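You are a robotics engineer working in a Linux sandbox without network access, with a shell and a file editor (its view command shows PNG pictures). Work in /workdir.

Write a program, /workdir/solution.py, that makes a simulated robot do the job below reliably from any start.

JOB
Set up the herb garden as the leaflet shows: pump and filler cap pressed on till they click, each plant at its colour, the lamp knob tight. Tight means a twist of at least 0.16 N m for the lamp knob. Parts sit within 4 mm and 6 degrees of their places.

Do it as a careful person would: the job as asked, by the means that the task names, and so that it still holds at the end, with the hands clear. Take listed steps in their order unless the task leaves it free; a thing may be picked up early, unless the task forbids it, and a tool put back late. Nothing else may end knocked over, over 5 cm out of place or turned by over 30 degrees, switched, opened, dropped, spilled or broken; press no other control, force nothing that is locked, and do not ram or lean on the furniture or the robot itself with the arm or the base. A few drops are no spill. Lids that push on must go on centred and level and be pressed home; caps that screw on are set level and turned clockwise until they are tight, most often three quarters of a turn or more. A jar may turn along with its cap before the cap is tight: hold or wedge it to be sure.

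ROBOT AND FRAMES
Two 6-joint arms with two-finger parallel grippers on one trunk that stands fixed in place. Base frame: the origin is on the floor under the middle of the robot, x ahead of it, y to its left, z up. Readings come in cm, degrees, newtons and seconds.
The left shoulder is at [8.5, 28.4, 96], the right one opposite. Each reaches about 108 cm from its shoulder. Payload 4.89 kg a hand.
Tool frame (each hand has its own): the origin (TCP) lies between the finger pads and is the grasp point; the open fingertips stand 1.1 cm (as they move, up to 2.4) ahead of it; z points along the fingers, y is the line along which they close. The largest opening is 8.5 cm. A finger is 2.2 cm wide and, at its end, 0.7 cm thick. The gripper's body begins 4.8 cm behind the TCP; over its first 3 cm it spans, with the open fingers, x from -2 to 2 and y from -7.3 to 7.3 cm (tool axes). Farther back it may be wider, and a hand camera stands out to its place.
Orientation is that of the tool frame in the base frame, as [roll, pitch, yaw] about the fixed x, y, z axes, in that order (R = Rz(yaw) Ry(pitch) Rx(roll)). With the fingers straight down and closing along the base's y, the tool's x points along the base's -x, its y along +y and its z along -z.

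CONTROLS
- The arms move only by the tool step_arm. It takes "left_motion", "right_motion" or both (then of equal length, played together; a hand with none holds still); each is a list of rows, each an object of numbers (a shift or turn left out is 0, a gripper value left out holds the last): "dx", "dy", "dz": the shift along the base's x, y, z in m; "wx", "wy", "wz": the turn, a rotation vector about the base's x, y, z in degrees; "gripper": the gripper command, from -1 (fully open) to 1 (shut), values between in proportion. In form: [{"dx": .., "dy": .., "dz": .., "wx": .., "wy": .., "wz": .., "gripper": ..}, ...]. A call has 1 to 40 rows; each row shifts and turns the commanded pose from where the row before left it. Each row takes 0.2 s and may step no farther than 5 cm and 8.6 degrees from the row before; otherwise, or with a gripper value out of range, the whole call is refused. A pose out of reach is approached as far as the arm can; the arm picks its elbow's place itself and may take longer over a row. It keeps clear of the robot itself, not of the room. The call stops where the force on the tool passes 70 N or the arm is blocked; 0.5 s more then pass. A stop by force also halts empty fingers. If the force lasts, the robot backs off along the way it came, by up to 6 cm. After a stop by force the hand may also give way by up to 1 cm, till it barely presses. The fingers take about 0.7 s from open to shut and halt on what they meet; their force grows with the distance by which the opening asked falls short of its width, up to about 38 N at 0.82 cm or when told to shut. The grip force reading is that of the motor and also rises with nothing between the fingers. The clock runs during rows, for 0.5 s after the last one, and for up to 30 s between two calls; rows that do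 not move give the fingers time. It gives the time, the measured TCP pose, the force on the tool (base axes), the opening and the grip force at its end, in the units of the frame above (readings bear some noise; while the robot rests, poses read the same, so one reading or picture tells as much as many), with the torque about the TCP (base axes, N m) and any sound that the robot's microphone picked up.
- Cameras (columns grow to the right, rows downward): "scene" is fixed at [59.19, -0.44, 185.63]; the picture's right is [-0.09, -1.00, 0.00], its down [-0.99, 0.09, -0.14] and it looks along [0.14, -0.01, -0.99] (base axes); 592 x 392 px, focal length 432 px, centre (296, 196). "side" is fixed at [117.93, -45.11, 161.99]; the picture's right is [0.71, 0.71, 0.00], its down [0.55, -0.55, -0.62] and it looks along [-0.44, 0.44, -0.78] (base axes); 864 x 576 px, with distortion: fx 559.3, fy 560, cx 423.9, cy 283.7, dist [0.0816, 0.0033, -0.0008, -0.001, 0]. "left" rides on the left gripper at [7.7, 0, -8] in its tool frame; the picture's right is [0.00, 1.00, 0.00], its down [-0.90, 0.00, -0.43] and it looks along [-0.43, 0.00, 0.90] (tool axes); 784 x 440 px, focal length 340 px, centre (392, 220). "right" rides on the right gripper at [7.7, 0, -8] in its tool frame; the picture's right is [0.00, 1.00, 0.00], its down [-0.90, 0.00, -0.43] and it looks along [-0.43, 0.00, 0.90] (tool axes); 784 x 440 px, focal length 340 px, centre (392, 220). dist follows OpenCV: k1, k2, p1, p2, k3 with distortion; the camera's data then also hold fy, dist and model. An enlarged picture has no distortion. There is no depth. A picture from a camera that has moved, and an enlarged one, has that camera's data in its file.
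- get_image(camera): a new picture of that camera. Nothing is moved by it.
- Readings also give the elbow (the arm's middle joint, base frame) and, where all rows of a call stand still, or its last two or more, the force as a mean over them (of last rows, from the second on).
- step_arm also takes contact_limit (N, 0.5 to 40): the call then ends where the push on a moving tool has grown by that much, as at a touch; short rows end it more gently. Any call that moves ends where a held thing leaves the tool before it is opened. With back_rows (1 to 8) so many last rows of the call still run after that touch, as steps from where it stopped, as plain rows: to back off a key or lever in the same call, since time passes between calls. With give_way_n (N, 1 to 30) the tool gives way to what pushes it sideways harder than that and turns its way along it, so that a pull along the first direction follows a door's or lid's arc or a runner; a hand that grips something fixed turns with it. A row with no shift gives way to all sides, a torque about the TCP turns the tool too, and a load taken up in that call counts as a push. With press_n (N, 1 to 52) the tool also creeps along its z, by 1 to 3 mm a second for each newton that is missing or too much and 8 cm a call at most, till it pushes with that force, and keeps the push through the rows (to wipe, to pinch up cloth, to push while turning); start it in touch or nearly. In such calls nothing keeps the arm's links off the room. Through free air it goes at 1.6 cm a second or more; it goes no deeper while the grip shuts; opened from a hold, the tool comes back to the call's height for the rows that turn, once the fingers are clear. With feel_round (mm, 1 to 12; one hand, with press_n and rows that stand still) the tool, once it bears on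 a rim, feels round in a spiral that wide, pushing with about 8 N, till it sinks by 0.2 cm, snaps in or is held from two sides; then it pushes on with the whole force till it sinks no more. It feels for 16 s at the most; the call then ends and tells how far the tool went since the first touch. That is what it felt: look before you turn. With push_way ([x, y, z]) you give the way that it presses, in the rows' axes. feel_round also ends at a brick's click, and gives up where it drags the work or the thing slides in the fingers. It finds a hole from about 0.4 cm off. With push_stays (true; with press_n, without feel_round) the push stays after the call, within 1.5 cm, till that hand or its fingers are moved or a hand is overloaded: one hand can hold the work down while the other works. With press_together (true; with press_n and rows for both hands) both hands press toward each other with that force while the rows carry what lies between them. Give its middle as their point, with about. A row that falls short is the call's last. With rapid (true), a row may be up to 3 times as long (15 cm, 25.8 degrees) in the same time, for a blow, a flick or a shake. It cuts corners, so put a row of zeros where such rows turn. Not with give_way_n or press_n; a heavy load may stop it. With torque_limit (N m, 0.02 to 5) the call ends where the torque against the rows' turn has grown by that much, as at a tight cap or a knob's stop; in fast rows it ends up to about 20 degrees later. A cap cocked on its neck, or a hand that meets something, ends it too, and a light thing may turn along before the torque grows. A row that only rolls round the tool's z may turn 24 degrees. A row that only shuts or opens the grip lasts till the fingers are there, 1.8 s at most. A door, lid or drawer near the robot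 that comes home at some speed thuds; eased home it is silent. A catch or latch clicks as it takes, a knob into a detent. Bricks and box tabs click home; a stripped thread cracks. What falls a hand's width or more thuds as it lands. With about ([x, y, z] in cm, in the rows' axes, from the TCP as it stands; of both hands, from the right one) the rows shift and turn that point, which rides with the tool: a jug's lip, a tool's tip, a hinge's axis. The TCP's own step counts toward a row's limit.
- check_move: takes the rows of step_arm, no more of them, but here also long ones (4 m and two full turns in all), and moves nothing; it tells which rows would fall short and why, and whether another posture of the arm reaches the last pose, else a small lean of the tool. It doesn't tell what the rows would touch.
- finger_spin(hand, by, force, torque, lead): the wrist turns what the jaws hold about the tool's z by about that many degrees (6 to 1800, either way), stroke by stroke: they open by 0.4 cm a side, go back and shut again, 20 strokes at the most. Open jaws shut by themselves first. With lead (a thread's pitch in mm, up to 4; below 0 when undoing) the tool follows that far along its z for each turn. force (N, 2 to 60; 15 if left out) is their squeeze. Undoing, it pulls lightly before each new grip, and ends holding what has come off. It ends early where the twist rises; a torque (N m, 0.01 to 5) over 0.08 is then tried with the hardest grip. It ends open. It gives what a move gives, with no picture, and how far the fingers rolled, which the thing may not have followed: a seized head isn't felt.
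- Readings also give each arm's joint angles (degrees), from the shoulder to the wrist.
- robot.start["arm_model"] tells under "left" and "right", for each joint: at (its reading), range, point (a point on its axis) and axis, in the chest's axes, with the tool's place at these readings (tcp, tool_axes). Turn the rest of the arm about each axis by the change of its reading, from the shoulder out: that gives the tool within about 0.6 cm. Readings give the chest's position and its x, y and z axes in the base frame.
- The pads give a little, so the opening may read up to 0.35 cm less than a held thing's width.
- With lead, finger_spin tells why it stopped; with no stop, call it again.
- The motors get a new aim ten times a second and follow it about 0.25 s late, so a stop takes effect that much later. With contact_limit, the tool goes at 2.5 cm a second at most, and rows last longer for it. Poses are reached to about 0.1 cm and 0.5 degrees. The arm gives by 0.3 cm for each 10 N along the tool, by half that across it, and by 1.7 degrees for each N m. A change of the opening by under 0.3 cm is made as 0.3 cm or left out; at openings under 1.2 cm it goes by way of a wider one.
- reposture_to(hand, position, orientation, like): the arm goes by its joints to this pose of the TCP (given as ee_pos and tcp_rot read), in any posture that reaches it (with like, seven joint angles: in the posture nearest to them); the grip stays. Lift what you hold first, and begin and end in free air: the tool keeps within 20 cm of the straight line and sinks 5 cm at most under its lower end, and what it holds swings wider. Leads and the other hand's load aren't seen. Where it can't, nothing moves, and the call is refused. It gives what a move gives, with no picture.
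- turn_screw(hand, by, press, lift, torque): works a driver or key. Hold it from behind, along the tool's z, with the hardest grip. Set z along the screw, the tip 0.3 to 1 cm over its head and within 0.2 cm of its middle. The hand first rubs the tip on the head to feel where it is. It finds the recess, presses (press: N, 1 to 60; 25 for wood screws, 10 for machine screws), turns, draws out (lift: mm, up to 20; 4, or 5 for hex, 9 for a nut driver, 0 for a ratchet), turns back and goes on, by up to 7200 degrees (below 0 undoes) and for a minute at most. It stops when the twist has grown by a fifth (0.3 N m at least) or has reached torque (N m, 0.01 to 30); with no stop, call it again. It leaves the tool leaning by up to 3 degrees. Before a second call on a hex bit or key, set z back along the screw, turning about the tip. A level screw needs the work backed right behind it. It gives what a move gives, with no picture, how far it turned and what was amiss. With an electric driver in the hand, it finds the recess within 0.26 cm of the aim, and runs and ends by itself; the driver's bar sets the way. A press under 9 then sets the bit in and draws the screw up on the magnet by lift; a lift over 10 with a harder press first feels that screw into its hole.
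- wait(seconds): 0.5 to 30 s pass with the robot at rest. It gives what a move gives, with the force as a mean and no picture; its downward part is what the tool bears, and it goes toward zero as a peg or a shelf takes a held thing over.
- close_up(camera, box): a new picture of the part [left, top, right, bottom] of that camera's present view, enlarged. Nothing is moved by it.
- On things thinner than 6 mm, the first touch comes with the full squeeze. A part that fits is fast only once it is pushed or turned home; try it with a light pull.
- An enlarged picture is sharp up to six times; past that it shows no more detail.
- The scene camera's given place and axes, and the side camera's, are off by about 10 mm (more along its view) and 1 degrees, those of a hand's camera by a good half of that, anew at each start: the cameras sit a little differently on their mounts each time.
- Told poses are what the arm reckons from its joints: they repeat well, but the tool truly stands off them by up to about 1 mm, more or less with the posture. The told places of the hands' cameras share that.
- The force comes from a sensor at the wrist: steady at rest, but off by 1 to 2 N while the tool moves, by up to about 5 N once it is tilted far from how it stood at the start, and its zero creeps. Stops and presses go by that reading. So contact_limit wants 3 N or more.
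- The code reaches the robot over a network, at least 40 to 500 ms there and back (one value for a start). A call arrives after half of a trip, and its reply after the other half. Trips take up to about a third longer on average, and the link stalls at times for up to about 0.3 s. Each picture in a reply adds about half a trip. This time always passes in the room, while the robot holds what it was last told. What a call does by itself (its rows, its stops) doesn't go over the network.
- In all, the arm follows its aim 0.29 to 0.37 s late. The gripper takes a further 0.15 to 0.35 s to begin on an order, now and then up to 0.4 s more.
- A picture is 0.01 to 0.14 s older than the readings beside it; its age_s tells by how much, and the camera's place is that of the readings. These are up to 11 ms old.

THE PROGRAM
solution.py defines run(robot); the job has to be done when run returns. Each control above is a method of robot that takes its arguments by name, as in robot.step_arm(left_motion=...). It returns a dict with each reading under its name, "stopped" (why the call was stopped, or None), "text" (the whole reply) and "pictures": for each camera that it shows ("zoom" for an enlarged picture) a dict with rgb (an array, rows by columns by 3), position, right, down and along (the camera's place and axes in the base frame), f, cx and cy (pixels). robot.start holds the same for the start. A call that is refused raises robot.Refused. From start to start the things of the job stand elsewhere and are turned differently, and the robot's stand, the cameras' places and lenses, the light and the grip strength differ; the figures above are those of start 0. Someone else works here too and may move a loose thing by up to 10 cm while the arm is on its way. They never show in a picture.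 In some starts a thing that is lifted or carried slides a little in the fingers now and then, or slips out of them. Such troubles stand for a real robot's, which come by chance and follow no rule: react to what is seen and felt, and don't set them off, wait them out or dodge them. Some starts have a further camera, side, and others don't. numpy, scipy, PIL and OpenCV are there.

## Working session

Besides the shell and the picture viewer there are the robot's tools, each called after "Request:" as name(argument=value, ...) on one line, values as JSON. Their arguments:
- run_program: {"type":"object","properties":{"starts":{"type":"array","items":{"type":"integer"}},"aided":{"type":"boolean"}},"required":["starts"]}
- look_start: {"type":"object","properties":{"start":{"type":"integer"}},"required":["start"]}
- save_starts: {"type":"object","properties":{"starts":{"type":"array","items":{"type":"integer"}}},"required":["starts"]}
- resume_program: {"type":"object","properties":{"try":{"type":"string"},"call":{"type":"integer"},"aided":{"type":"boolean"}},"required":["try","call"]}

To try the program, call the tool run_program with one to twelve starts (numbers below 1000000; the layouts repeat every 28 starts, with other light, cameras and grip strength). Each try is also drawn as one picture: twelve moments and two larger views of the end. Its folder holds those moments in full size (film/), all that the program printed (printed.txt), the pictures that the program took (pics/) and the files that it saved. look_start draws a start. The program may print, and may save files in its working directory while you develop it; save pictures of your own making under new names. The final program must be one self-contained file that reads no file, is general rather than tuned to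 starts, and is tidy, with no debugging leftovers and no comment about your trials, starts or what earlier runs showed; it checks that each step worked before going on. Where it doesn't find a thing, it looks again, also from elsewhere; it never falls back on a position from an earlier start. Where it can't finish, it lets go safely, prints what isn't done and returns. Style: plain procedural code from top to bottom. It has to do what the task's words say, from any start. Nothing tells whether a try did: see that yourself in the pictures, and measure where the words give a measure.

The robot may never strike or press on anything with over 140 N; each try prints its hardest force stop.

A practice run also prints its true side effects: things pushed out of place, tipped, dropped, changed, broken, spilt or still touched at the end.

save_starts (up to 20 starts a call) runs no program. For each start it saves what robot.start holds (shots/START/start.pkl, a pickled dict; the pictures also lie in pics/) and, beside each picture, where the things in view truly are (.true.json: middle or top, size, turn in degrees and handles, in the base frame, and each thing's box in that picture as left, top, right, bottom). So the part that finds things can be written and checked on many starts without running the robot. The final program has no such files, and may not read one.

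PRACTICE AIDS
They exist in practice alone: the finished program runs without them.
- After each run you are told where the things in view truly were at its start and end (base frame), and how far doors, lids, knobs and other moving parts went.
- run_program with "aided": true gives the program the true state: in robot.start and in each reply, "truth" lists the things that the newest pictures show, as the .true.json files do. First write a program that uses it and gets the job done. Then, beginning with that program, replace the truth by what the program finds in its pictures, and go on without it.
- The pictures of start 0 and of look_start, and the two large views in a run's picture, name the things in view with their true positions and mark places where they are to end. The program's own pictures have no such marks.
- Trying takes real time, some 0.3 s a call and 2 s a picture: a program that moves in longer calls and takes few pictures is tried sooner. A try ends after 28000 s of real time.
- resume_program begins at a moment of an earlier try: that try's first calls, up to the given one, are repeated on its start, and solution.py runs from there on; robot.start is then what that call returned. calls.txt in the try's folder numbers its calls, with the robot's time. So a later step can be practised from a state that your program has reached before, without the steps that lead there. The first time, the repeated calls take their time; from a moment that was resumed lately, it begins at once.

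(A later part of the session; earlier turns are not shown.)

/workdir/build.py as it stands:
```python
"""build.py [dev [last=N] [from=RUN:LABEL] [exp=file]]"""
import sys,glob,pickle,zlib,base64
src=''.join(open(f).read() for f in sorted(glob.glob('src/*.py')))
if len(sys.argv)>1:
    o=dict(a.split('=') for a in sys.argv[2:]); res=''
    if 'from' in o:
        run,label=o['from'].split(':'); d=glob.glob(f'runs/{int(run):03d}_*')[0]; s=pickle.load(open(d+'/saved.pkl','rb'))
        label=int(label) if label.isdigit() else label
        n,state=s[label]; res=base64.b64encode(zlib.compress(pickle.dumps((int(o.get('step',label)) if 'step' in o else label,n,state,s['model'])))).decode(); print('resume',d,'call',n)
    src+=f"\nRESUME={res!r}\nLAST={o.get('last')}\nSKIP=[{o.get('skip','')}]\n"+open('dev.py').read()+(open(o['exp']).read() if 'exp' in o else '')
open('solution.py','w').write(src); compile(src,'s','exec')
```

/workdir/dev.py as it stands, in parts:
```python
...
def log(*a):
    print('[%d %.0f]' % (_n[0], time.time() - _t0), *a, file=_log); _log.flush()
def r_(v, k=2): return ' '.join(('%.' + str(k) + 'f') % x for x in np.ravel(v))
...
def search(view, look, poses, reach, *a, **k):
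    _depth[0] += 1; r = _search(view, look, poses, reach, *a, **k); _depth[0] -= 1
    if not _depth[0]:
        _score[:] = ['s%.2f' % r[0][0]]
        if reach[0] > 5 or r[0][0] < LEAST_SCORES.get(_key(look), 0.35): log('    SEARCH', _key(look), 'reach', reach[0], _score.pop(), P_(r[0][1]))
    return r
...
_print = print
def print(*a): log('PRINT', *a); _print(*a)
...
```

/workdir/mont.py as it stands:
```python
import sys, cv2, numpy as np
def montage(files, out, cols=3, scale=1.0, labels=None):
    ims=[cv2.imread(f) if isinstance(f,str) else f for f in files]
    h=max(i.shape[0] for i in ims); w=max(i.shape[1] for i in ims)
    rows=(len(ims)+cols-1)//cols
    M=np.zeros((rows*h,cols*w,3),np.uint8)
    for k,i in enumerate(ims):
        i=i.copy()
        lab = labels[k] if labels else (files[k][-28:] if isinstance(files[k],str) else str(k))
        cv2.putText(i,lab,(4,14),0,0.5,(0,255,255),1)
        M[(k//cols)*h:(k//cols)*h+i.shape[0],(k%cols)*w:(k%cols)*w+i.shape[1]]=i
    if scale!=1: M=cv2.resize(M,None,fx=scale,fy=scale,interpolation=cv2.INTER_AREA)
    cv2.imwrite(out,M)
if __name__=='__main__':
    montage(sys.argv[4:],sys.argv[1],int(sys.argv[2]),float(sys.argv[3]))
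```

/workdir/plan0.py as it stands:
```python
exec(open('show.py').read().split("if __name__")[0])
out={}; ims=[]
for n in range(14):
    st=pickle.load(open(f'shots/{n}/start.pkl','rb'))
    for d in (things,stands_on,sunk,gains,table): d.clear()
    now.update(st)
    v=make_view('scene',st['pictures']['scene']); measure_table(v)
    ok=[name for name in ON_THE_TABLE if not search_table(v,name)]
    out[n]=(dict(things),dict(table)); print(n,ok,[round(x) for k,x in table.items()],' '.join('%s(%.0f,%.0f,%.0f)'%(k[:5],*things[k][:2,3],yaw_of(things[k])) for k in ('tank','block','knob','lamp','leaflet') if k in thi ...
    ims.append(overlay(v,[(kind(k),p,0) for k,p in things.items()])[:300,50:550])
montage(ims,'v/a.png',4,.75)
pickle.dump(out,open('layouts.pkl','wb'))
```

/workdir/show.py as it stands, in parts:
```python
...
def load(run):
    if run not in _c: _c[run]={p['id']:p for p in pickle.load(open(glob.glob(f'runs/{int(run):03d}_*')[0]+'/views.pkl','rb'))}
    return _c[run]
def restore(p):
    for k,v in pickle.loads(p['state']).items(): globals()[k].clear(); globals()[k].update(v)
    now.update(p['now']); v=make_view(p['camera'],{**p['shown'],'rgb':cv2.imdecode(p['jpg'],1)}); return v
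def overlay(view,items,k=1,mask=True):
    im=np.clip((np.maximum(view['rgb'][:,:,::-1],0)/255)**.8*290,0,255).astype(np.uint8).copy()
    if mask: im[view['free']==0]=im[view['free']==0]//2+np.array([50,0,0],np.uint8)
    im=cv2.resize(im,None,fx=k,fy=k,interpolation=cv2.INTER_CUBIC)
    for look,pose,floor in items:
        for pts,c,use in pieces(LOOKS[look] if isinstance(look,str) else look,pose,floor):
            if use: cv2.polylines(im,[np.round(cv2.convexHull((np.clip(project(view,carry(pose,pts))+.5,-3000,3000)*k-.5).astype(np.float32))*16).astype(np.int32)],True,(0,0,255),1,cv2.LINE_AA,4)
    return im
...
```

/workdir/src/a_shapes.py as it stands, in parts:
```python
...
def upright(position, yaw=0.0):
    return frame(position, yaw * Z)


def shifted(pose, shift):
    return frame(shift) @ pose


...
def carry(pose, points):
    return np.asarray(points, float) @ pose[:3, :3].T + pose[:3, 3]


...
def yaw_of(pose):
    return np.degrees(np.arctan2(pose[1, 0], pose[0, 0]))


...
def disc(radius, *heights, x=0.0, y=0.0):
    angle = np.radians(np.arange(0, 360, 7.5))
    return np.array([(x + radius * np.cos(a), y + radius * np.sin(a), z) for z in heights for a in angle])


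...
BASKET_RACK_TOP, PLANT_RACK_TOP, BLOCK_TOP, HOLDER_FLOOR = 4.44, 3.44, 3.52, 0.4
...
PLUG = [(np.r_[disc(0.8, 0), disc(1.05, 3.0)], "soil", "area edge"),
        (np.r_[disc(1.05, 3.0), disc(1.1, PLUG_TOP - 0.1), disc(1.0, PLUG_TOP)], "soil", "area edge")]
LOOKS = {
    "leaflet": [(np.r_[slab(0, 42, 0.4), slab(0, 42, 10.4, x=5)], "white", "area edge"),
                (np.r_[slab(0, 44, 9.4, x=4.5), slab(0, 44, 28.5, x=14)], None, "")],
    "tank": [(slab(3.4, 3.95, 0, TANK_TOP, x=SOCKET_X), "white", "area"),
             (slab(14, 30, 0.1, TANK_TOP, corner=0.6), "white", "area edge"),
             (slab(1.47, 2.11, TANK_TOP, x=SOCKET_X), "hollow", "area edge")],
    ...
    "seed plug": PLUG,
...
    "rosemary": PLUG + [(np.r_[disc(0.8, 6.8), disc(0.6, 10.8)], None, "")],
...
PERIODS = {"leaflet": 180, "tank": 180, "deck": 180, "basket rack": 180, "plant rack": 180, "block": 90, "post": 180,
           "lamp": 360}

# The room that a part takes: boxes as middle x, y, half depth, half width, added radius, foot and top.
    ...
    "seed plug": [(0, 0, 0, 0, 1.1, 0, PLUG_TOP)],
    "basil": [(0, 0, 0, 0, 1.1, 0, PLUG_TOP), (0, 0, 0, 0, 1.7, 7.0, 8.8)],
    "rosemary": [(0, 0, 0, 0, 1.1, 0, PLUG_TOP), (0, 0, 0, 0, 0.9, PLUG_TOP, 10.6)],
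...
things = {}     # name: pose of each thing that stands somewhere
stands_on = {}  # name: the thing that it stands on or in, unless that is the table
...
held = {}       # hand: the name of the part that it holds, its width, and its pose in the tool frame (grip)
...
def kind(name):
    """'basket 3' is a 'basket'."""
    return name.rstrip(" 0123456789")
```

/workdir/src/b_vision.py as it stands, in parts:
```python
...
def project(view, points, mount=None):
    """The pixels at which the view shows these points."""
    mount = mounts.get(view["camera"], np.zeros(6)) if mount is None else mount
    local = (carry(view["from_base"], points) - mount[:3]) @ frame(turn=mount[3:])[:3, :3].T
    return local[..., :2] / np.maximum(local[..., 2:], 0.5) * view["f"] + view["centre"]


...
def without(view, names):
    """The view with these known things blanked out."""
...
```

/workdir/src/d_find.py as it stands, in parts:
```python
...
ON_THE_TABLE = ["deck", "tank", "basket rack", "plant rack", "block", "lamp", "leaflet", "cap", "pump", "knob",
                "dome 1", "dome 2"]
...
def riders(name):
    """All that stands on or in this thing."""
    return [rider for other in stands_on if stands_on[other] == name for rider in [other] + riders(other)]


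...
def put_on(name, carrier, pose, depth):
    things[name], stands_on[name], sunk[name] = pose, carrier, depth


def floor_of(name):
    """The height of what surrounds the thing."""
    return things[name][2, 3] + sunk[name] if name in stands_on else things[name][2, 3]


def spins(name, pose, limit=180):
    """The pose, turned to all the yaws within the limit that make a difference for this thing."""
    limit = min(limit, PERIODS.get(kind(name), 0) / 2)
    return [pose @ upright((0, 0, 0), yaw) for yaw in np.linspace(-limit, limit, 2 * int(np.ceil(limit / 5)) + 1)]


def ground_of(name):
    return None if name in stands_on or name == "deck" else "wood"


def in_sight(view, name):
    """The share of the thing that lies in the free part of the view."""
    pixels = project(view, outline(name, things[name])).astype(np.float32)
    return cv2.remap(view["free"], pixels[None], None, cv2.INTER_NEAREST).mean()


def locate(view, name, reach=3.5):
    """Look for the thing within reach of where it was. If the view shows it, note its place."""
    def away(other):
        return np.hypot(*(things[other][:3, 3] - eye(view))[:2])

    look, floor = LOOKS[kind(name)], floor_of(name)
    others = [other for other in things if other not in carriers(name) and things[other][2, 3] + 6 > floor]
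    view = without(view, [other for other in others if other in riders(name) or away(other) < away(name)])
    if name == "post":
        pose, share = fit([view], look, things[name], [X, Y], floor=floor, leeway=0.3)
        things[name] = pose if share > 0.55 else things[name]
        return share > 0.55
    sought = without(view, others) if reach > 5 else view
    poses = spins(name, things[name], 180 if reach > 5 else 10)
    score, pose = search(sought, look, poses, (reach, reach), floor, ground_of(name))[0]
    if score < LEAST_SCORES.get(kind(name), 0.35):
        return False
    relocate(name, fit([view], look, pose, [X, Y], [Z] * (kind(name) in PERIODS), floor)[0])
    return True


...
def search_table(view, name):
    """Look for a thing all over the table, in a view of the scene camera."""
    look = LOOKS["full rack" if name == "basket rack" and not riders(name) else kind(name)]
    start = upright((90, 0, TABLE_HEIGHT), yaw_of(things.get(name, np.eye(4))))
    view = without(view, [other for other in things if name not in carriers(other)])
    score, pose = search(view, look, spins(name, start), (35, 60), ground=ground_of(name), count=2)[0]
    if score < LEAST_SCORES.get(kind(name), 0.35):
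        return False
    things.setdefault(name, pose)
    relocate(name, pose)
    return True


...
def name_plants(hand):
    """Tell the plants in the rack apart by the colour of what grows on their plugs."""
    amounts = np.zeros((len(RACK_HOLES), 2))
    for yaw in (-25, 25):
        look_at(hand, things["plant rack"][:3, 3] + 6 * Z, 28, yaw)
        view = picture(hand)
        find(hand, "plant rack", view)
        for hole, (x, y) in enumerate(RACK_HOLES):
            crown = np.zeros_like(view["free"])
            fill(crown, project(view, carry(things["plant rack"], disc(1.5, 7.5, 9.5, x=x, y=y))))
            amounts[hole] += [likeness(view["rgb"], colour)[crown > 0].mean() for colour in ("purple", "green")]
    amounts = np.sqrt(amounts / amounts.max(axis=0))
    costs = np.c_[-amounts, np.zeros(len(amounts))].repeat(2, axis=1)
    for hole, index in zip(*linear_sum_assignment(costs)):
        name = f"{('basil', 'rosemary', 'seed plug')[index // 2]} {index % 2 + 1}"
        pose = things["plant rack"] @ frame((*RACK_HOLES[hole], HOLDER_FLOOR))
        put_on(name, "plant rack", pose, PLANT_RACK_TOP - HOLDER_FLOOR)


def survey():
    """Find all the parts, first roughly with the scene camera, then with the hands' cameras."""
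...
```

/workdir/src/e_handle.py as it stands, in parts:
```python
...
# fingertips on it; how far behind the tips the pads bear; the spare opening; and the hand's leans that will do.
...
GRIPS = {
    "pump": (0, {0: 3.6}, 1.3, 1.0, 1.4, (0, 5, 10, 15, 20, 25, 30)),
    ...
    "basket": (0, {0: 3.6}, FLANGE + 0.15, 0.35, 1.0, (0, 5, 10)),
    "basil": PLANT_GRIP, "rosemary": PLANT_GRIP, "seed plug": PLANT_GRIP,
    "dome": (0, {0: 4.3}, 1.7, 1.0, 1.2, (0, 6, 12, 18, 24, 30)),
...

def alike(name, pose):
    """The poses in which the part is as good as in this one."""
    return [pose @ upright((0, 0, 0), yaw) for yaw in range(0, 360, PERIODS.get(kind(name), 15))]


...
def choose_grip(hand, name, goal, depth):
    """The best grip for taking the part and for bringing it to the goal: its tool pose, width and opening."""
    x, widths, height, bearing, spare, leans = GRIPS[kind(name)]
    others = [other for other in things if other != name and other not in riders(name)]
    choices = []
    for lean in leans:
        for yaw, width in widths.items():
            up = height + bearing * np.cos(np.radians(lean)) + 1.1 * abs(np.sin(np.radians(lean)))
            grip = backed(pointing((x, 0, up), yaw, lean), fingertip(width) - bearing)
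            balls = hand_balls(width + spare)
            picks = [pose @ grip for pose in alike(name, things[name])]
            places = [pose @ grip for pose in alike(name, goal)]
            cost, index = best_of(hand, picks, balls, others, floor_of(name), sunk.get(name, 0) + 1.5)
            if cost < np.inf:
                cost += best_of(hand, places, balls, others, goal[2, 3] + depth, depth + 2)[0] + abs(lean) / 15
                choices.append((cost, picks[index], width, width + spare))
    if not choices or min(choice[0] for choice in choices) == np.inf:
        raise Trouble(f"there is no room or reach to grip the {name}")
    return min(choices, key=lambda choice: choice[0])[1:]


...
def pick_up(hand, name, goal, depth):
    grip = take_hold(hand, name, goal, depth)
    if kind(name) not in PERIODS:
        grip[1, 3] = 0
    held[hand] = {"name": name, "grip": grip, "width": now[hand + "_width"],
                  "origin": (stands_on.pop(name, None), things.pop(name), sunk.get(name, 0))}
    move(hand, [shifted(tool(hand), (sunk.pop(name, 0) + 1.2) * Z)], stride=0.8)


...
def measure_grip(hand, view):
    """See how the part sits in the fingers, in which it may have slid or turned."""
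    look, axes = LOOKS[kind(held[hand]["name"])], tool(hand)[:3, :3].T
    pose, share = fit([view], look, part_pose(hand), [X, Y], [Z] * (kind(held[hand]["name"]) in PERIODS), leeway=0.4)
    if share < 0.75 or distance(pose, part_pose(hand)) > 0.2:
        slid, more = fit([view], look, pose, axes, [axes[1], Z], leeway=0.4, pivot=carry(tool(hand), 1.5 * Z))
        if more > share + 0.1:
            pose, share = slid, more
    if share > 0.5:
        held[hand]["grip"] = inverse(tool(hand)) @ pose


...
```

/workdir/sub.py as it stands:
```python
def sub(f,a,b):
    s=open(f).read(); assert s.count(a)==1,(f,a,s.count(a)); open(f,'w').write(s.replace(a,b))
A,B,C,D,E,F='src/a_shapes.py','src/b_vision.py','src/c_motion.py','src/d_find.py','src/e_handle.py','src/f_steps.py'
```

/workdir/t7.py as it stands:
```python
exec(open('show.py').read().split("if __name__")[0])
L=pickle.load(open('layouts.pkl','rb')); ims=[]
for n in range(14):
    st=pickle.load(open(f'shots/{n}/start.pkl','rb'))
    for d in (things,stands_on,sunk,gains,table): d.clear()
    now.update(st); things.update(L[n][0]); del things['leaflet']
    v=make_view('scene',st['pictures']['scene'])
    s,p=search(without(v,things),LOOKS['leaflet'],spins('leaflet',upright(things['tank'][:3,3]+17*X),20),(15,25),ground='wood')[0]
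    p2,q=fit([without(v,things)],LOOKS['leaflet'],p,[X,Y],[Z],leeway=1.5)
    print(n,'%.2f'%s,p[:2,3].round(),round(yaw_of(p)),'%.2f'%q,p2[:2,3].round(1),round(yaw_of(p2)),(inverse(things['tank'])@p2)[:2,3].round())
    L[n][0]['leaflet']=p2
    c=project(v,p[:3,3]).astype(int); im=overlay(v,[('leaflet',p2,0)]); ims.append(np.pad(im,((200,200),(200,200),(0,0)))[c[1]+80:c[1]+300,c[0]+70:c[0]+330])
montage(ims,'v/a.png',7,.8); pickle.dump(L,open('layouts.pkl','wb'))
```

Request:
run_program(starts=[1], aided=true)

```text
start 1: the program crashed; ended at 0 s after 0 calls; force stops 0; side effects: none; picture: runs/013_start1/film.png
truly, at the start (base frame, cm): garden tank middle [90.7, 2.9, 78.1], turned -79.0 degrees; planting deck middle [68.5, 8.5, 75.1], turned -90.0 degrees; grow basket middle [73.8, 45.3, 76.9], turned -105.0 degrees; purple basil seedling middle [95.9, 38.6, 78.8], turned -93.0 degrees; grow basket middle [72.1, 39.3, 76.9], turned -105.0 degrees; purple basil seedling middle [89.0, 26.6, 78.8], turned -43.0 degrees; grow basket middle [70.5, 33.4, 76.9], turned -105.0 degrees; rosemary seedling middle [95.2, 26.2, 79.9], turned 7.0 degrees; grow basket middle [79.7, 43.7, 76.9], turned -105.0 degrees; rosemary seedling middle [89.3, 32.7, 79.9], turned 57.0 degrees; grow basket middle [78.1, 37.7, 76.9], turned -105.0 degrees; seed plug middle [89.7, 38.9, 77.2], turned 107.0 degrees; grow basket middle [76.5, 31.7, 76.9], turned -105.0 degrees; seed plug middle [95.5, 32.4, 77.2], turned 157.0 degrees; clear dome middle [93.9, -18.1, 75.8], turned -93.0 degrees; clear dome middle [91.0, -25.9, 75.8], turned -119.0 degrees
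truly, at the end (base frame, cm): garden tank middle [90.7, 2.9, 78.1], turned -79.0 degrees; planting deck middle [68.5, 8.5, 75.1], turned -90.0 degrees; grow basket middle [73.8, 45.3, 76.9], turned -105.0 degrees; purple basil seedling middle [95.9, 38.6, 78.8], turned -93.0 degrees; grow basket middle [72.1, 39.3, 76.9], turned -105.0 degrees; purple basil seedling middle [89.0, 26.6, 78.8], turned -43.0 degrees; grow basket middle [70.5, 33.4, 76.9], turned -105.0 degrees; rosemary seedling middle [95.2, 26.2, 79.9], turned 7.0 degrees; grow basket middle [79.7, 43.7, 76.9], turned -105.0 degrees; rosemary seedling middle [89.3, 32.7, 79.9], turned 57.0 degrees; grow basket middle [78.1, 37.7, 76.9], turned -105.0 degrees; seed plug middle [89.7, 38.9, 77.2], turned 107.0 degrees; grow basket middle [76.5, 31.7, 76.9], turned -105.0 degrees; seed plug middle [95.5, 32.4, 77.2], turned 157.0 degrees; clear dome middle [93.9, -18.1, 75.8], turned -93.0 degrees; clear dome middle [91.0, -25.9, 75.8], turned -119.0 degrees
Traceback (most recent call last):
  File "solution.py", line 1226, in run
    _run(Counted(robot))
    ~~~~^^^^^^^^^^^^^^^^
  File "solution.py", line 1146, in run
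    step()
    ~~~~^^
  File "solution.py", line 1210, in g
    checkpoint(index); step()
    ~~~~~~~~~~^^^^^^^
  File "solution.py", line 1207, in checkpoint
    log('=====', label, 'call', _n[0], 't', now.get('t'))
    ~~~^^^^^^^^^^^^^^^^^^^^^^^^^^^^^^^^^^^^^^^^^^^^^^^^^^
  File "solution.py", line 1158, in log
    print('[%d %.0f]' % (_n[0], time.time() - _t0), *a, file=_log); _log.flush()
    ~~~~~^^^^^^^^^^^^^^^^^^^^^^^^^^^^^^^^^^^^^^^^^^^^^^^^^^^^^^^^^
TypeError: print() got an unexpected keyword argument 'file'

During handling of the above exception, another exception occurred:

Traceback (most recent call last):
  File "solution.py", line 1228, in run
    log(traceback.format_exc()); _print(traceback.format_exc()[-200:])
    ~~~^^^^^^^^^^^^^^^^^^^^^^^^
  File "solution.py", line 1158, in log
    print('[%d %.0f]' % (_n[0], time.time() - _t0), *a, file=_log); _log.flush()
    ~~~~~^^^^^^^^^^^^^^^^^^^^^^^^^^^^^^^^^^^^^^^^^^^^^^^^^^^^^^^^^
TypeError: print() got an unexpected keyword argument 'file'
```

```bash
cd /workdir && python3 - <<'EOF'
from sub import *
sub('dev.py',"    print('[%d %.0f]'","    _print('[%d %.0f]'")
EOF
python3 build.py dev; python3 -m pyflakes solution.py 2>&1 | head
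```

```text
python3.13: No module named pyflakes
```

Request:
run_program(starts=[1], aided=true)

```text
start 1: the program ran to its end; ended at 7 s after 5 calls; force stops 0; side effects: none; picture: runs/014_start1/film.png
truly, at the start (base frame, cm): garden tank middle [90.7, 2.9, 78.1], turned -79.0 degrees; planting deck middle [68.5, 8.5, 75.1], turned -90.0 degrees; grow basket middle [73.8, 45.3, 76.9], turned -105.0 degrees; purple basil seedling middle [95.9, 38.6, 78.8], turned -93.0 degrees; grow basket middle [72.1, 39.3, 76.9], turned -105.0 degrees; purple basil seedling middle [89.0, 26.6, 78.8], turned -43.0 degrees; grow basket middle [70.5, 33.4, 76.9], turned -105.0 degrees; rosemary seedling middle [95.2, 26.2, 79.9], turned 7.0 degrees; grow basket middle [79.7, 43.7, 76.9], turned -105.0 degrees; rosemary seedling middle [89.3, 32.7, 79.9], turned 57.0 degrees; grow basket middle [78.1, 37.7, 76.9], turned -105.0 degrees; seed plug middle [89.7, 38.9, 77.2], turned 107.0 degrees; grow basket middle [76.5, 31.7, 76.9], turned -105.0 degrees; seed plug middle [95.5, 32.4, 77.2], turned 157.0 degrees; clear dome middle [93.9, -18.1, 75.8], turned -93.0 degrees; clear dome middle [91.0, -25.9, 75.8], turned -119.0 degrees
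truly, at the end (base frame, cm): garden tank middle [90.7, 2.9, 78.1], turned -79.0 degrees; planting deck middle [68.5, 8.5, 75.1], turned -90.0 degrees; grow basket middle [73.8, 45.3, 76.9], turned -105.0 degrees; purple basil seedling middle [95.9, 38.6, 78.8], turned -93.0 degrees; grow basket middle [72.1, 39.3, 76.9], turned -105.0 degrees; purple basil seedling middle [89.0, 26.6, 78.8], turned -43.0 degrees; grow basket middle [70.5, 33.4, 76.9], turned -105.0 degrees; rosemary seedling middle [95.2, 26.2, 79.9], turned 7.0 degrees; grow basket middle [79.7, 43.7, 76.9], turned -105.0 degrees; rosemary seedling middle [89.3, 32.7, 79.9], turned 57.0 degrees; grow basket middle [78.1, 37.7, 76.9], turned -105.0 degrees; seed plug middle [89.7, 38.9, 77.2], turned 107.0 degrees; grow basket middle [76.5, 31.7, 76.9], turned -105.0 degrees; seed plug middle [95.5, 32.4, 77.2], turned 157.0 degrees; clear dome middle [93.9, -18.1, 75.8], turned -93.0 degrees; clear dome middle [91.0, -25.9, 75.8], turned -119.0 degrees
in g
    checkpoint(index); step()
                       ~~~~^^
  File "solution.py", line 815, in survey
    raise Trouble(f"the {name} was not found")
<run_path>.Trouble: the leaflet was not found
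```

```bash
cd /workdir && head -20 runs/014_start1/log.txt | cut -c1-150; cat > t8.py <<'EOF'
exec(open('show.py').read().split("if __name__")[0])
v=restore(load(14)[5])
for name in ON_THE_TABLE[:6]: search_table(v,name)
for s,p in search(without(v,things),LOOKS['leaflet'],spins('leaflet',upright((90,0,74))),(35,60),ground='wood',count=6): print(round(s,2),p[:2,3],yaw_of(p))
cv2.imwrite('v/a.png',overlay(without(v,things),[(kind(k),p,0) for k,p in things.items()]))
EOF
python3 t8.py
```

```text
[0 0] ===== 0 call 0 t 0.0
[1 1]   . 1 l 68.35 33.93 104.27 y-0.0 l0.0 F 0.1 0.0 0.2 M 0.00 0.00 0.00 w 8.53  
[2 2]   . 8 l 42.94 31.45 104.08 y-0.0 l0.0 F 0.5 0.0 -0.2 M 0.00 0.06 0.01 w 8.53  
[3 2]   . 1 r 54.01 -14.98 108.60 y0.0 l0.0 F 0.4 0.1 -0.2 M -0.01 0.05 0.00 w 8.53  
[4 3]   . 7 r 43.02 -31.58 103.97 y0.0 l0.0 F -0.1 0.0 -0.4 M -0.01 -0.02 0.00 w 8.53  
[5 6]     SEARCH deck reach 35 s0.66 (68.67 10.67 74.00 y0.0 t0.0)
[5 19]     SEARCH tank reach 35 s0.63 (89.53 4.80 74.00 y10.0 t0.0)
[5 21]     SEARCH full rack reach 35 s0.79 (75.40 41.11 74.00 y-15.0 t0.0)
[5 23]     SEARCH plant rack reach 35 s0.79 (92.97 35.16 74.00 y0.0 t0.0)
[5 23]     SEARCH block reach 35 s0.80 (104.66 -26.19 74.00 y25.0 t0.0)
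[5 27]     SEARCH lamp reach 35 s0.64 (76.86 -28.59 74.00 y10.0 t0.0)
[5 29]     SEARCH leaflet reach 35 s0.32 (79.67 -56.00 74.00 y90.0 t0.0)
[5 29] Traceback (most recent call last):
  File "solution.py", line 1226, in run
    _run(Counted(robot))
    ~~~~^^^^^^^^^^^^^^^^
  File "solution.py", line 1146, in run
    step()
    ~~~~^^
  File "solution.py", line 1210, in g
0.47 [ 98.66666667 -54.33333333] -89.99999999999999
0.38 [ 94.66666667 -54.66666667] -89.99999999999999
0.34 [ 86.33333333 -56.        ] 89.99999999999999
0.34 [ 90. -56.] 89.99999999999999
0.32 [ 79.66666667 -56.        ] 89.99999999999999
0.3 [ 72.33333333 -56.        ] 89.99999999999999
```

View /workdir/v/a.png

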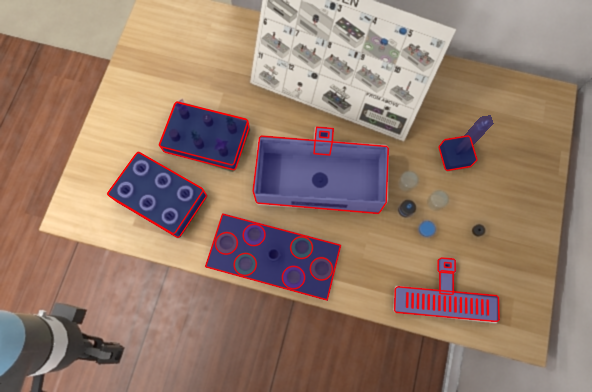

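```bash
cd /workdir && python3 - <<'EOF'
from sub import *
sub(D,'''    score, pose = search(view, look, spins(name, start), (35, 60), ground=ground_of(name), count=2)[0]''','''    poses = spins(name, shifted(start, 15 * X), 20) if name == "leaflet" else spins(name, start)
    score, pose = search(view, look, poses, (35, 60), ground=ground_of(name), count=3)[0]''')
EOF
cat > t8.py <<'EOF'
exec(open('show.py').read().split("if __name__")[0])
v=restore(load(14)[5])
for name in ON_THE_TABLE: print(name,search_table(v,name),things[name][:2,3].round(),end='; ')
EOF
python3 t8.py; python3 plan0.py | cut -c1-140; python3 t7.py >/dev/null; python3 build.py dev
```

```text
deck True [69. 11.]; tank True [90.  5.]; basket rack True [75. 41.]; plant rack True [93. 35.]; block True [105. -26.]; lamp True [ 77. -29.]; leaflet True [107.   8.]; cap True [ 84. -23.]; pump True [ 88. -17.]; knob True [ 87. -35.]; dome 1 True [ 91. -24.]; dome 2 True [ 94. -16.]; 0 [] [58, -55, 64] tank(85,4,5) block(90,-36,-40) knob(83,-33,0) lamp(72,-30,0) leafl(102,-7,5)
1 [] [60, -54, 66] tank(90,5,10) block(105,-26,25) knob(87,-35,0) lamp(77,-29,10) leafl(107,8,-5)
2 ['lamp'] [68, -52, 66] tank(91,8,0) block(106,-22,0) knob(92,-34,0) leafl(109,11,-5)
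3 [] [62, -56, 66] tank(91,6,0) block(109,-22,-20) knob(90,-30,0) lamp(81,-34,-5) leafl(110,12,5)
4 ['lamp', 'knob'] [60, -54, 62] tank(91,4,5) block(105,-34,-15) leafl(106,3,0)
5 ['lamp'] [60, -57, 63] tank(90,3,0) block(101,-37,-15) knob(89,-36,0) leafl(108,-1,-5)
6 [] [62, -58, 62] tank(90,0,0) block(104,-32,25) knob(87,-40,0) lamp(76,-34,0) leafl(106,10,5)
7 [] [59, -57, 64] tank(88,2,10) block(104,-30,-20) knob(84,-33,0) lamp(75,-31,-5) leafl(105,0,5)
8 ['lamp'] [62, -58, 60] tank(88,3,5) block(100,-38,10) knob(86,-33,0) leafl(108,11,0)
9 [] [60, -56, 64] tank(89,4,0) block(107,-27,-35) knob(97,-38,0) lamp(76,-20,0) leafl(105,5,0)
10 [] [58, -57, 63] tank(86,1,0) block(91,-39,-15) knob(84,-36,0) lamp(77,-32,-5) leafl(103,13,-5)
11 [] [58, -54, 64] tank(84,2,5) block(97,-34,-15) knob(84,-30,0) lamp(77,-26,5) leafl(102,-3,-10)
12 ['lamp'] [58, -58, 62] tank(88,2,-5) block(90,-36,25) knob(83,-35,0) leafl(104,1,5)
13 ['lamp', 'cap'] [62, -57, 63] tank(91,3,0) block(103,-39,-25) knob(91,-40,0) leafl(108,-3,0)
```

Request:
run_program(starts=[1], aided=true)

```text
start 1: the program ran to its end; ended at 499 s after 208 calls; force stops 0; side effects: none; picture: runs/015_start1/film.png
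truly, at the start (base frame, cm): garden tank middle [90.7, 2.9, 78.1], turned -79.0 degrees; planting deck middle [68.5, 8.5, 75.1], turned -90.0 degrees; grow basket middle [73.8, 45.3, 76.9], turned -105.0 degrees; purple basil seedling middle [95.9, 38.6, 78.8], turned -93.0 degrees; grow basket middle [72.1, 39.3, 76.9], turned -105.0 degrees; purple basil seedling middle [89.0, 26.6, 78.8], turned -43.0 degrees; grow basket middle [70.5, 33.4, 76.9], turned -105.0 degrees; rosemary seedling middle [95.2, 26.2, 79.9], turned 7.0 degrees; grow basket middle [79.7, 43.7, 76.9], turned -105.0 degrees; rosemary seedling middle [89.3, 32.7, 79.9], turned 57.0 degrees; grow basket middle [78.1, 37.7, 76.9], turned -105.0 degrees; seed plug middle [89.7, 38.9, 77.2], turned 107.0 degrees; grow basket middle [76.5, 31.7, 76.9], turned -105.0 degrees; seed plug middle [95.5, 32.4, 77.2], turned 157.0 degrees; clear dome middle [93.9, -18.1, 75.8], turned -93.0 degrees; clear dome middle [91.0, -25.9, 75.8], turned -119.0 degrees
truly, at the end (base frame, cm): garden tank middle [74.8, -1.4, 78.1], turned -90.0 degrees; planting deck middle [73.1, -1.5, 82.5], turned -90.0 degrees; grow basket middle [69.6, 4.3, 80.5], turned -106.0 degrees; purple basil seedling middle [95.9, 38.6, 78.8], turned -93.0 degrees; grow basket middle [69.6, -7.3, 80.5], turned -135.0 degrees; purple basil seedling middle [89.0, 26.6, 78.8], turned -43.0 degrees; grow basket middle [73.1, -13.0, 80.5], turned -75.0 degrees; rosemary seedling middle [95.2, 26.2, 79.9], turned 7.0 degrees; grow basket middle [73.2, 10.0, 80.5], turned -46.0 degrees; rosemary seedling middle [89.3, 32.7, 79.9], turned 57.0 degrees; grow basket middle [76.8, 4.3, 80.5], turned -136.0 degrees; seed plug middle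 [89.7, 38.9, 77.2], turned 107.0 degrees; grow basket middle [76.8, -7.3, 80.5], turned -136.0 degrees; seed plug middle [95.5, 32.4, 77.2], turned 157.0 degrees; clear dome middle [93.9, -18.1, 75.8], turned -93.0 degrees; clear dome middle [91.0, -25.9, 75.8], turned -119.0 degrees
basil 1: the fingers did not close on the basil 1
basil 1: the fingers did not close on the basil 1
basil 1: the fingers did not close on the basil 1
basil 1: the fingers did not close on the basil 1
); after(r, *a, **k); return r
  File "solution.py", line 1029, in install
    raise Trouble(f"the {name} could not be put in its place")
<run_path>.Trouble: the basil 1 could not be put in its place
```

```bash
cd /workdir && cat > lg.sh <<'EOF'
#!/bin/bash
# lg.sh RUN from to : log lines between call numbers
awk -v a=$2 -v b=$3 '{ if (match($0,/^\[[0-9]+/)) n=substr($0,2,RLENGTH-1)+0; if (n>=a && n<=b) print }' runs/$(printf %03d $1)_*/log.txt | sed -e 's/^\[\([0-9]*\) [0-9]*\] */\1 /' -e 's/ 74.00 / /' -e 's/ y0.0 t0.0)/)/' -e 's/ t0.0)/)/' -e 's/stopped in row/STOP/' -e 's/ hand): the force on the tool changed by/)/' | cut -c1-${4:-150}
EOF
chmod +x lg.sh; grep -E "=====|INSTALLED|high by|PRINT|heard" runs/015_start1/log.txt | cut -c1-60 | tr '\n' ';'; echo; ./lg.sh 15 180 190;  python3 show.py 15 183 k=2 cols=2 scale=.6
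```

```text
[0 0] ===== 0 call 0 t 0.0;[42 70] ===== 1 call 42 t 97.6;[53 86]   lower: high by 0.14;[54 88]   . 10 r 88.81 2.49 78.28 y-4.1 l10.9 F -4.5 -2.6 29;[58 92] INSTALLED pump -0.03 0.02 0.00;[58 92] ===== pump call 58 t 133.5;[59 93] ===== 2 call 59 t 138.0;[72 111]   lower: high by 0.01;[75 114] ===== 3 call 75 t 169.7;[85 135] ===== 4 call 85 t 197.3;[95 152]   lower: high by 0.21;[96 156]   . 10 r 73.19 -1.57 84.28 y-0.4 l0.2 F -5.6 -2.4 3;[100 161] INSTALLED cap 0.05 0.00 0.00;[100 161] ===== cap call 100 t 229.9;[101 163] ===== 5 call 101 t 233.6;[111 182]   lower: high by 0.04;[114 185] INSTALLED basket 1 -0.01 0.01 0.00;[114 185] ===== basket 1 call 114 t 267.4;[125 207]   lower: high by 0.02;[128 210] INSTALLED basket 2 0.05 0.01 0.00;[128 210] ===== basket 2 call 128 t 303.8;[138 230]   lower: high by 0.02;[141 233] INSTALLED basket 3 0.06 -0.02 0.00;[141 233] ===== basket 3 call 141 t 338.6;[151 250]   lower: high by 0.04;[154 253] INSTALLED basket 4 0.09 0.01 0.00;[154 253] ===== basket 4 call 154 t 372.3;[164 274]   lower: high by 0.08;[167 276] INSTALLED basket 5 0.04 -0.01 0.00;[167 276] ===== basket 5 call 167 t 406.8;[177 294]   lower: high by 0.03;[180 296] INSTALLED basket 6 -0.00 0.01 0.00;[180 296] ===== basket 6 call 180 t 440.2;[180 296] ===== 6 call 180 t 440.2;[185 302] PRINT basil 1: the fingers did not close on the ba;[192 311] PRINT basil 1: the fingers did not close on the ba;[199 320] PRINT basil 1: the fingers did not close on the ba;[206 326] PRINT basil 1: the fingers did not close on the ba;[208 327] ===== end call 208 t 498.5;
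180 fit deck s0.64 (73.04 -1.51 81.40 y-0.4) q1.00 d 0.01 0.03 0.00
180 fit basket s0.81 (73.11 9.99 78.00 y-0.4) q0.96 d -0.00 0.01 0.00
180 INSTALLED basket 6 -0.00 0.01 0.00
180 ===== basket 6 call 180 t 440.2
180 ===== 6 call 180 t 440.2
180 choose basil 1 89.01 26.39 81.36 y42 l0 slack 7.6
181 . 10 l 89.00 26.35 89.53 y41.7 l0.5 F -0.8 -0.1 0.6 M 0.00 -0.12 -0.01 w 4.47  
182 fit basket rack s0.97 (75.07 38.50 y-15.5) q0.95 d -0.23 0.28 0.00
182 fit plant rack s0.93 (92.35 32.51 y-3.4) q0.96 d 0.18 0.12 0.00
182 fit plant rack s0.92 (92.35 32.51 y-3.4) q0.96 d -0.00 -0.00 0.00
182 fit basil s0.90 (88.84 26.46 74.40 y-3.4) q0.91 d -0.17 -0.17 0.00
182 choose basil 1 88.84 26.46 81.36 y42 l0 slack 7.8
183 . 3 l 88.88 26.45 86.50 y41.7 l0.2 F -0.4 -0.2 1.1 M 0.03 -0.06 0.00 w 4.47  
184 . 19 l 88.87 26.46 81.60 y41.7 l0.4 F -0.6 -0.1 1.1 M 0.01 -0.09 0.00 w 4.47 {'contact_limit': 7} 
185 . 1 l 88.88 26.46 81.62 y41.7 l0.4 F -0.9 -0.3 3.6 M 0.05 -0.11 0.00 w 3.8  
185 PRINT basil 1: the fingers did not close on the basil 1
186 . 1 l 88.87 26.46 81.56 y41.7 l0.4 F -0.7 0.2 0.7 M -0.03 -0.11 0.02 w 4.64  
187 . 3 l 88.86 26.48 84.61 y41.7 l0.4 F -0.3 -0.2 0.4 M 0.04 -0.06 -0.01 w 4.64  
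187 choose basil 1 88.84 26.46 81.36 y42 l0 slack 7.8
188 . 6 l 88.80 26.48 89.49 y41.2 l0.1 F -0.6 -0.1 0.9 M 0.03 -0.10 0.00 w 4.64  
189 fit plant rack s0.92 (92.37 32.51 y-3.4) q0.96 d 0.02 -0.00 0.00
189 fit plant rack s0.92 (92.37 32.51 y-3.4) q0.96 d 0.00 0.00 0.00
189 fit basil s0.88 (88.85 26.46 74.40 y-3.4) q0.96 d -0.13 -0.13 0.00
189 choose basil 1 88.85 26.46 81.36 y42 l0 slack 7.8
190 . 3 l 88.87 26.47 86.49 y41.7 l0.1 F -0.4 -0.2 1.0 M 0.03 -0.06 0.00 w 4.64  Traceback (most recent call last):
  File "/workdir/show.py", line 25, in <module>
    p=load(run)[int(j)]; v=restore(p); im=overlay(v,[] if 'plain' in o else [d for d in p['drawn'] if d[0] in LOOKS],k,'plain' not in o)
      ~~~~~~~~~^^^^^^^^
KeyError: 183
```

```bash
cd /workdir && python3 show.py 15 182 189 k=3 crop=250,100,550,330 cols=2 scale=.7; ./lg.sh 15 191 192;  python3 -c "
import json
for t in json.load(open('shots/1/pics/000_scene.true.json'))['things']:
    if 'basil' in t['name'] or 'rose' in t['name'] or 'plug' in t['name']: print(t['name'],t['size'],t['foot_top_z'],t['yaw'])"
```

```text
191 . 19 l 88.86 26.47 81.52 y41.7 l0.1 F -0.5 -0.1 0.9 M 0.02 -0.07 0.00 w 4.64 {'contact_limit': 7} 
192 . 1 l 88.86 26.47 81.54 y41.7 l0.1 F -0.2 0.0 1.0 M 0.01 -0.03 0.00 w 3.8  
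192 PRINT basil 1: the fingers did not close on the basil 1
purple basil seedling [3.9, 3.3, 8.8] [74.4, 83.2] -93.0
purple basil seedling [3.9, 3.3, 8.8] [74.4, 83.2] -43.0
rosemary seedling [2.2, 2.2, 11.0] [74.4, 85.4] 7.0
rosemary seedling [2.2, 2.2, 11.0] [74.4, 85.4] 57.0
seed plug [2.2, 2.2, 5.7] [74.4, 80.1] 107.0
seed plug [2.2, 2.2, 5.7] [74.4, 80.1] 157.0
```

View /workdir/v/a.png

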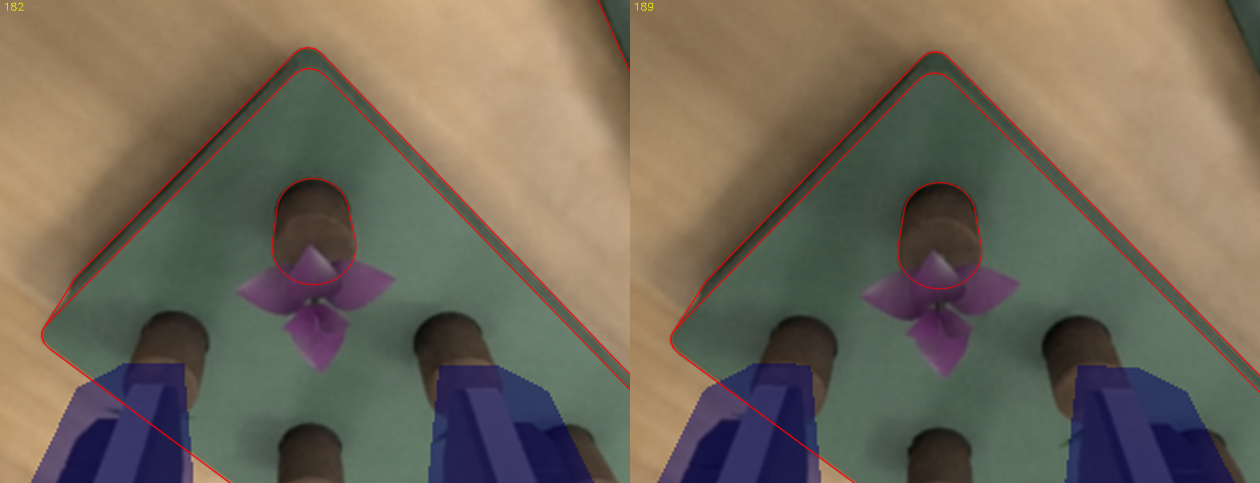

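```bash
cd /workdir && cat > t9.py <<'EOF'
exec(open('show.py').read().split("if __name__")[0])
v=restore(load(15)[182]); base=np.array([88.84,26.46,74.4])
px=lambda p:(np.array(p)+.5)/3-.5+(250,100)
for a,b in (((236,293),(396,278)),((311,245),(317,376))):
    r=least_squares(lambda q:np.r_[project(v,base+q)-px(a),project(v,base+q*(-1,-1,1))-px(b)],[1,1,8]); print(r.x.round(2),np.hypot(*r.x[:2]).round(2),np.degrees(np.arctan2(r.x[1],r.x[0])).round(),r.fun.round(1))
EOF
python3 t9.py; ./lg.sh 11 196 207 | grep -E "choose|\. |grip"; python3 show.py 11 209 213 201 204 k=3 crop=270,110,520,330 cols=4 scale=.5 plain=1
```

```text
[ 1.2  -1.25  1.72] 1.73 -46.0 [43.1 -3.2 43.  -0.1]
[-0.97 -1.07  3.26] 1.45 -132.0 [42.7 -1.7 45.3 -1.7]
196 . 11 l 91.62 27.54 86.13 y47.0 l17.8 F 0.5 -0.4 -0.9 M 0.11 0.04 0.05 w 4.45  
197 . 19 l 92.63 28.73 81.56 y47.0 l18.1 F -0.2 -0.6 -2.3 M 0.17 -0.10 0.03 w 4.45 {'contact_limit': 7} 
198 . 1 l 92.63 28.73 81.58 y47.0 l18.1 F -0.4 -0.4 -1.5 M 0.20 -0.12 0.03 w 2.21  
199 . 6 l 92.63 28.73 85.73 y47.0 l18.1 F 1.1 -1.1 -2.3 M 0.21 0.09 0.09 w 2.21  
200 . 20 l 67.06 -4.91 91.52 y0.2 l18.1 F -0.3 -0.5 -1.3 M 0.07 -0.11 0.04 w 2.21  
201 grip 1.64 0.00 6.89 part (67.64 -4.96 84.34 y-30.0 t0.3)
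202 . 3 l 66.97 -4.94 90.55 y0.8 l18.2 F -0.8 0.0 -1.3 M -0.01 -0.18 0.02 w 2.21  
203 . 40 l 67.06 -4.90 85.77 y0.3 l18.1 F -0.2 -0.5 -1.0 M 0.10 -0.08 0.05 w 2.21 {'contact_limit': 4} 
204 . 7 l 67.06 -4.89 85.59 y0.3 l18.1 F -0.4 0.5 -0.5 M 0.02 -0.11 0.00 w 2.21 {'contact_limit': 4} STOP 4 (left) as much as was asked; the commanded
205 . 1 l 67.07 -4.89 85.59 y0.3 l18.1 F -0.3 0.1 -1.2 M -0.01 -0.12 0.00 w 4.6  
206 . 9 l 64.53 -4.87 93.24 y0.3 l18.2 F -0.2 0.2 -1.6 M -0.03 -0.11 -0.02 w 4.6  
207 choose basil 2 94.96 42.99 81.33 y-28 l18 slack 5.5Traceback (most recent call last):
  File "/workdir/show.py", line 25, in <module>
    p=load(run)[int(j)]; v=restore(p); im=overlay(v,[] if 'plain' in o else [d for d in p['drawn'] if d[0] in LOOKS],k,'plain' not in o)
      ~~~~~~~~~^^^^^^^^
KeyError: 204
```

```bash
cd /workdir && sed -i 's/(np.array(p)+.5)/(np.array(p)\/.7+.5)/' t9.py && python3 t9.py; python3 show.py 11 209 213 201 k=3 crop=270,110,520,330 cols=4 scale=.6 plain=1
```

```text
[ 1.4  -1.27  7.65] 1.89 -42.0 [-0.3  0.  -0.3 -0. ]
[-1.17 -1.16  8.96] 1.65 -135.0 [ 0.9 -0.   1.  -0. ]
```

View /workdir/v/a.png

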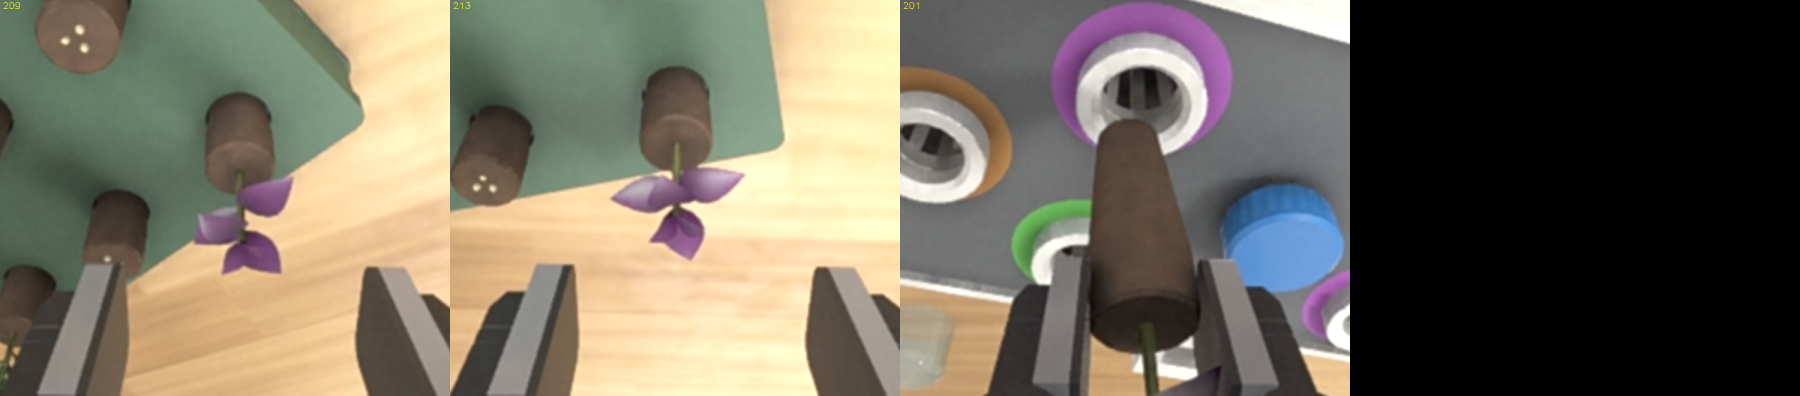

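```bash
cd /workdir && python3 - <<'EOF'
from sub import *
sub(A,'''    "basil": PLUG + [(disc(1.1, 7.2, 8.4), None, "")],''','''    "basil": PLUG + [(carry(upright(height * Z, yaw), LEAF * size), "purple", "area")
                     for height, yaw, size in [(7.5, 0, 1.9), (7.5, 180, 1.9), (8.7, 90, 1.65), (8.7, 270, 1.65)]],''')
sub(A,'LOOKS = {','LEAF = np.array([(0.1, 0, -0.1), (0.45, 0.28, 0), (0.45, -0.28, 0), (1, 0, 0.1)])\nLOOKS = {')
sub(A,'''           "lamp": 360}
''','''           "lamp": 360, "basil": 180}
KEYED = ("deck", "post", "lamp")
''')
sub(A,'(0, 0, 0, 0, 1.7, 7.0, 8.8)','(0, 0, 0, 0, 1.8, 7.2, 8.8)')
sub(D,'180 if reach > 5 else 10','180 if reach > 5 or kind(name) == "basil" else 10')
sub(E,'''    "basil": PLANT_GRIP, "rosemary": PLANT_GRIP, "seed plug": PLANT_GRIP,''','''    "basil": (0, dict.fromkeys(range(-60, 61, 15), 2.2), 4.55, 0.6, 2.4, (30, 24, 18)),
    "rosemary": (0, {0: 2.2}, 4.55, 0.6, 2.0, (0, 6, 12, 18, 24, 30)),
    "seed plug": (0, {0: 2.2}, 4.55, 0.6, 2.0, (0, 6, 12, 18, 24, 30)),''')
sub(E,'PLANT_GRIP = (0, {0: 2.2}, 4.55, 0.6, 2.4, (0, 6, 12, 18, 24, 30))\n','')
sub(E,'''def alike(name, pose):
    """The poses in which the part is as good as in this one."""
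    return [pose @ upright((0, 0, 0), yaw) for yaw in range(0, 360, PERIODS.get(kind(name), 15))]
''','''def alike(pose, period):
    return [pose @ upright((0, 0, 0), yaw) for yaw in range(0, 360, period)]


def fitting(name, goal):
    """The poses in which the part sits in its place as well as in this one."""
    return alike(goal, PERIODS[name] if name in KEYED else 15)
''')
sub(E,'alike(name, things[name])','alike(things[name], PERIODS.get(kind(name), 15))')
s=open(E).read().replace('alike(name, goal)','fitting(name, goal)'); open(E,'w').write(s)
sub(E,'''depth + 2)[0] + abs(lean) / 15
''','''depth + 2)[0]
                cost += abs(lean - leans[0]) / 15 + abs(yaw) / 30
''')
sub(E,'if kind(name) not in PERIODS:','if name not in KEYED:')
sub(E,'[Z] * (kind(held[hand]["name"]) in PERIODS)','[Z] * (held[hand]["name"] in KEYED)')
sub(D,'''        put_on(name, "plant rack", pose, PLANT_RACK_TOP - HOLDER_FLOOR)
''','''        put_on(name, "plant rack", pose, PLANT_RACK_TOP - HOLDER_FLOOR)
    for name in riders("plant rack"):
        locate(view, name, 1)
''')
EOF
cat > t9.py <<'EOF'
exec(open('show.py').read().split("if __name__")[0])
import time
for run,ids,true in ((15,(21,23,182),{(89,27):-43,(96,39):-93}),(11,(181,185,209,213,211),{(93,29):-23,(96,43):-73})):
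  for i in ids:
    if i not in load(run): continue
    v=restore(load(run)[i])
    if 'basil 1' not in things: 
        for k,(xy,_) in enumerate(true.items(),1): put_on(f'basil {k}','plant rack',upright((*xy,74.4)),3)
    for n in ('basil 1','basil 2'):
        if stands_on[n]=='plant rack' and in_sight(v,n)>.7:
            t=time.time(); s=search(v,LOOKS['basil'],spins(n,things[n]),(1,1),floor_of(n))[0][0]; ok=locate(v,n); print(run,i,n,ok,round(s,2),things[n][:2,3].round(2),round(yaw_of(things[n])),true,round(time.time()-t,1))
EOF
python3 t9.py; python3 build.py dev from=15:6
```

```text
15 21 basil 1 True 0.64 [88.9 26.6] -39 {(89, 27): -43, (96, 39): -93} 0.2
15 21 basil 2 True 0.73 [95.77 38.53] 85 {(89, 27): -43, (96, 39): -93} 0.2
15 23 basil 1 True 0.57 [88.83 26.57] -45 {(89, 27): -43, (96, 39): -93} 0.2
15 23 basil 2 True 0.72 [95.8  38.52] 86 {(89, 27): -43, (96, 39): -93} 0.5
15 182 basil 1 True 0.79 [88.84 26.47] -43 {(89, 27): -43, (96, 39): -93} 0.2
11 181 basil 1 True 0.8 [93.13 29.14] -17 {(93, 29): -23, (96, 43): -73} 0.6
11 185 basil 1 True 0.8 [93.08 29.04] -25 {(93, 29): -23, (96, 43): -73} 0.5
11 209 basil 2 True 0.77 [95.41 42.76] -73 {(93, 29): -23, (96, 43): -73} 0.6
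11 213 basil 2 True 0.65 [95.44 42.7 ] -72 {(93, 29): -23, (96, 43): -73} 0.6
11 211 basil 2 True 0.73 [95.39 42.76] -74 {(93, 29): -23, (96, 43): -73} 0.2
resume runs/015_start1 call 180
```

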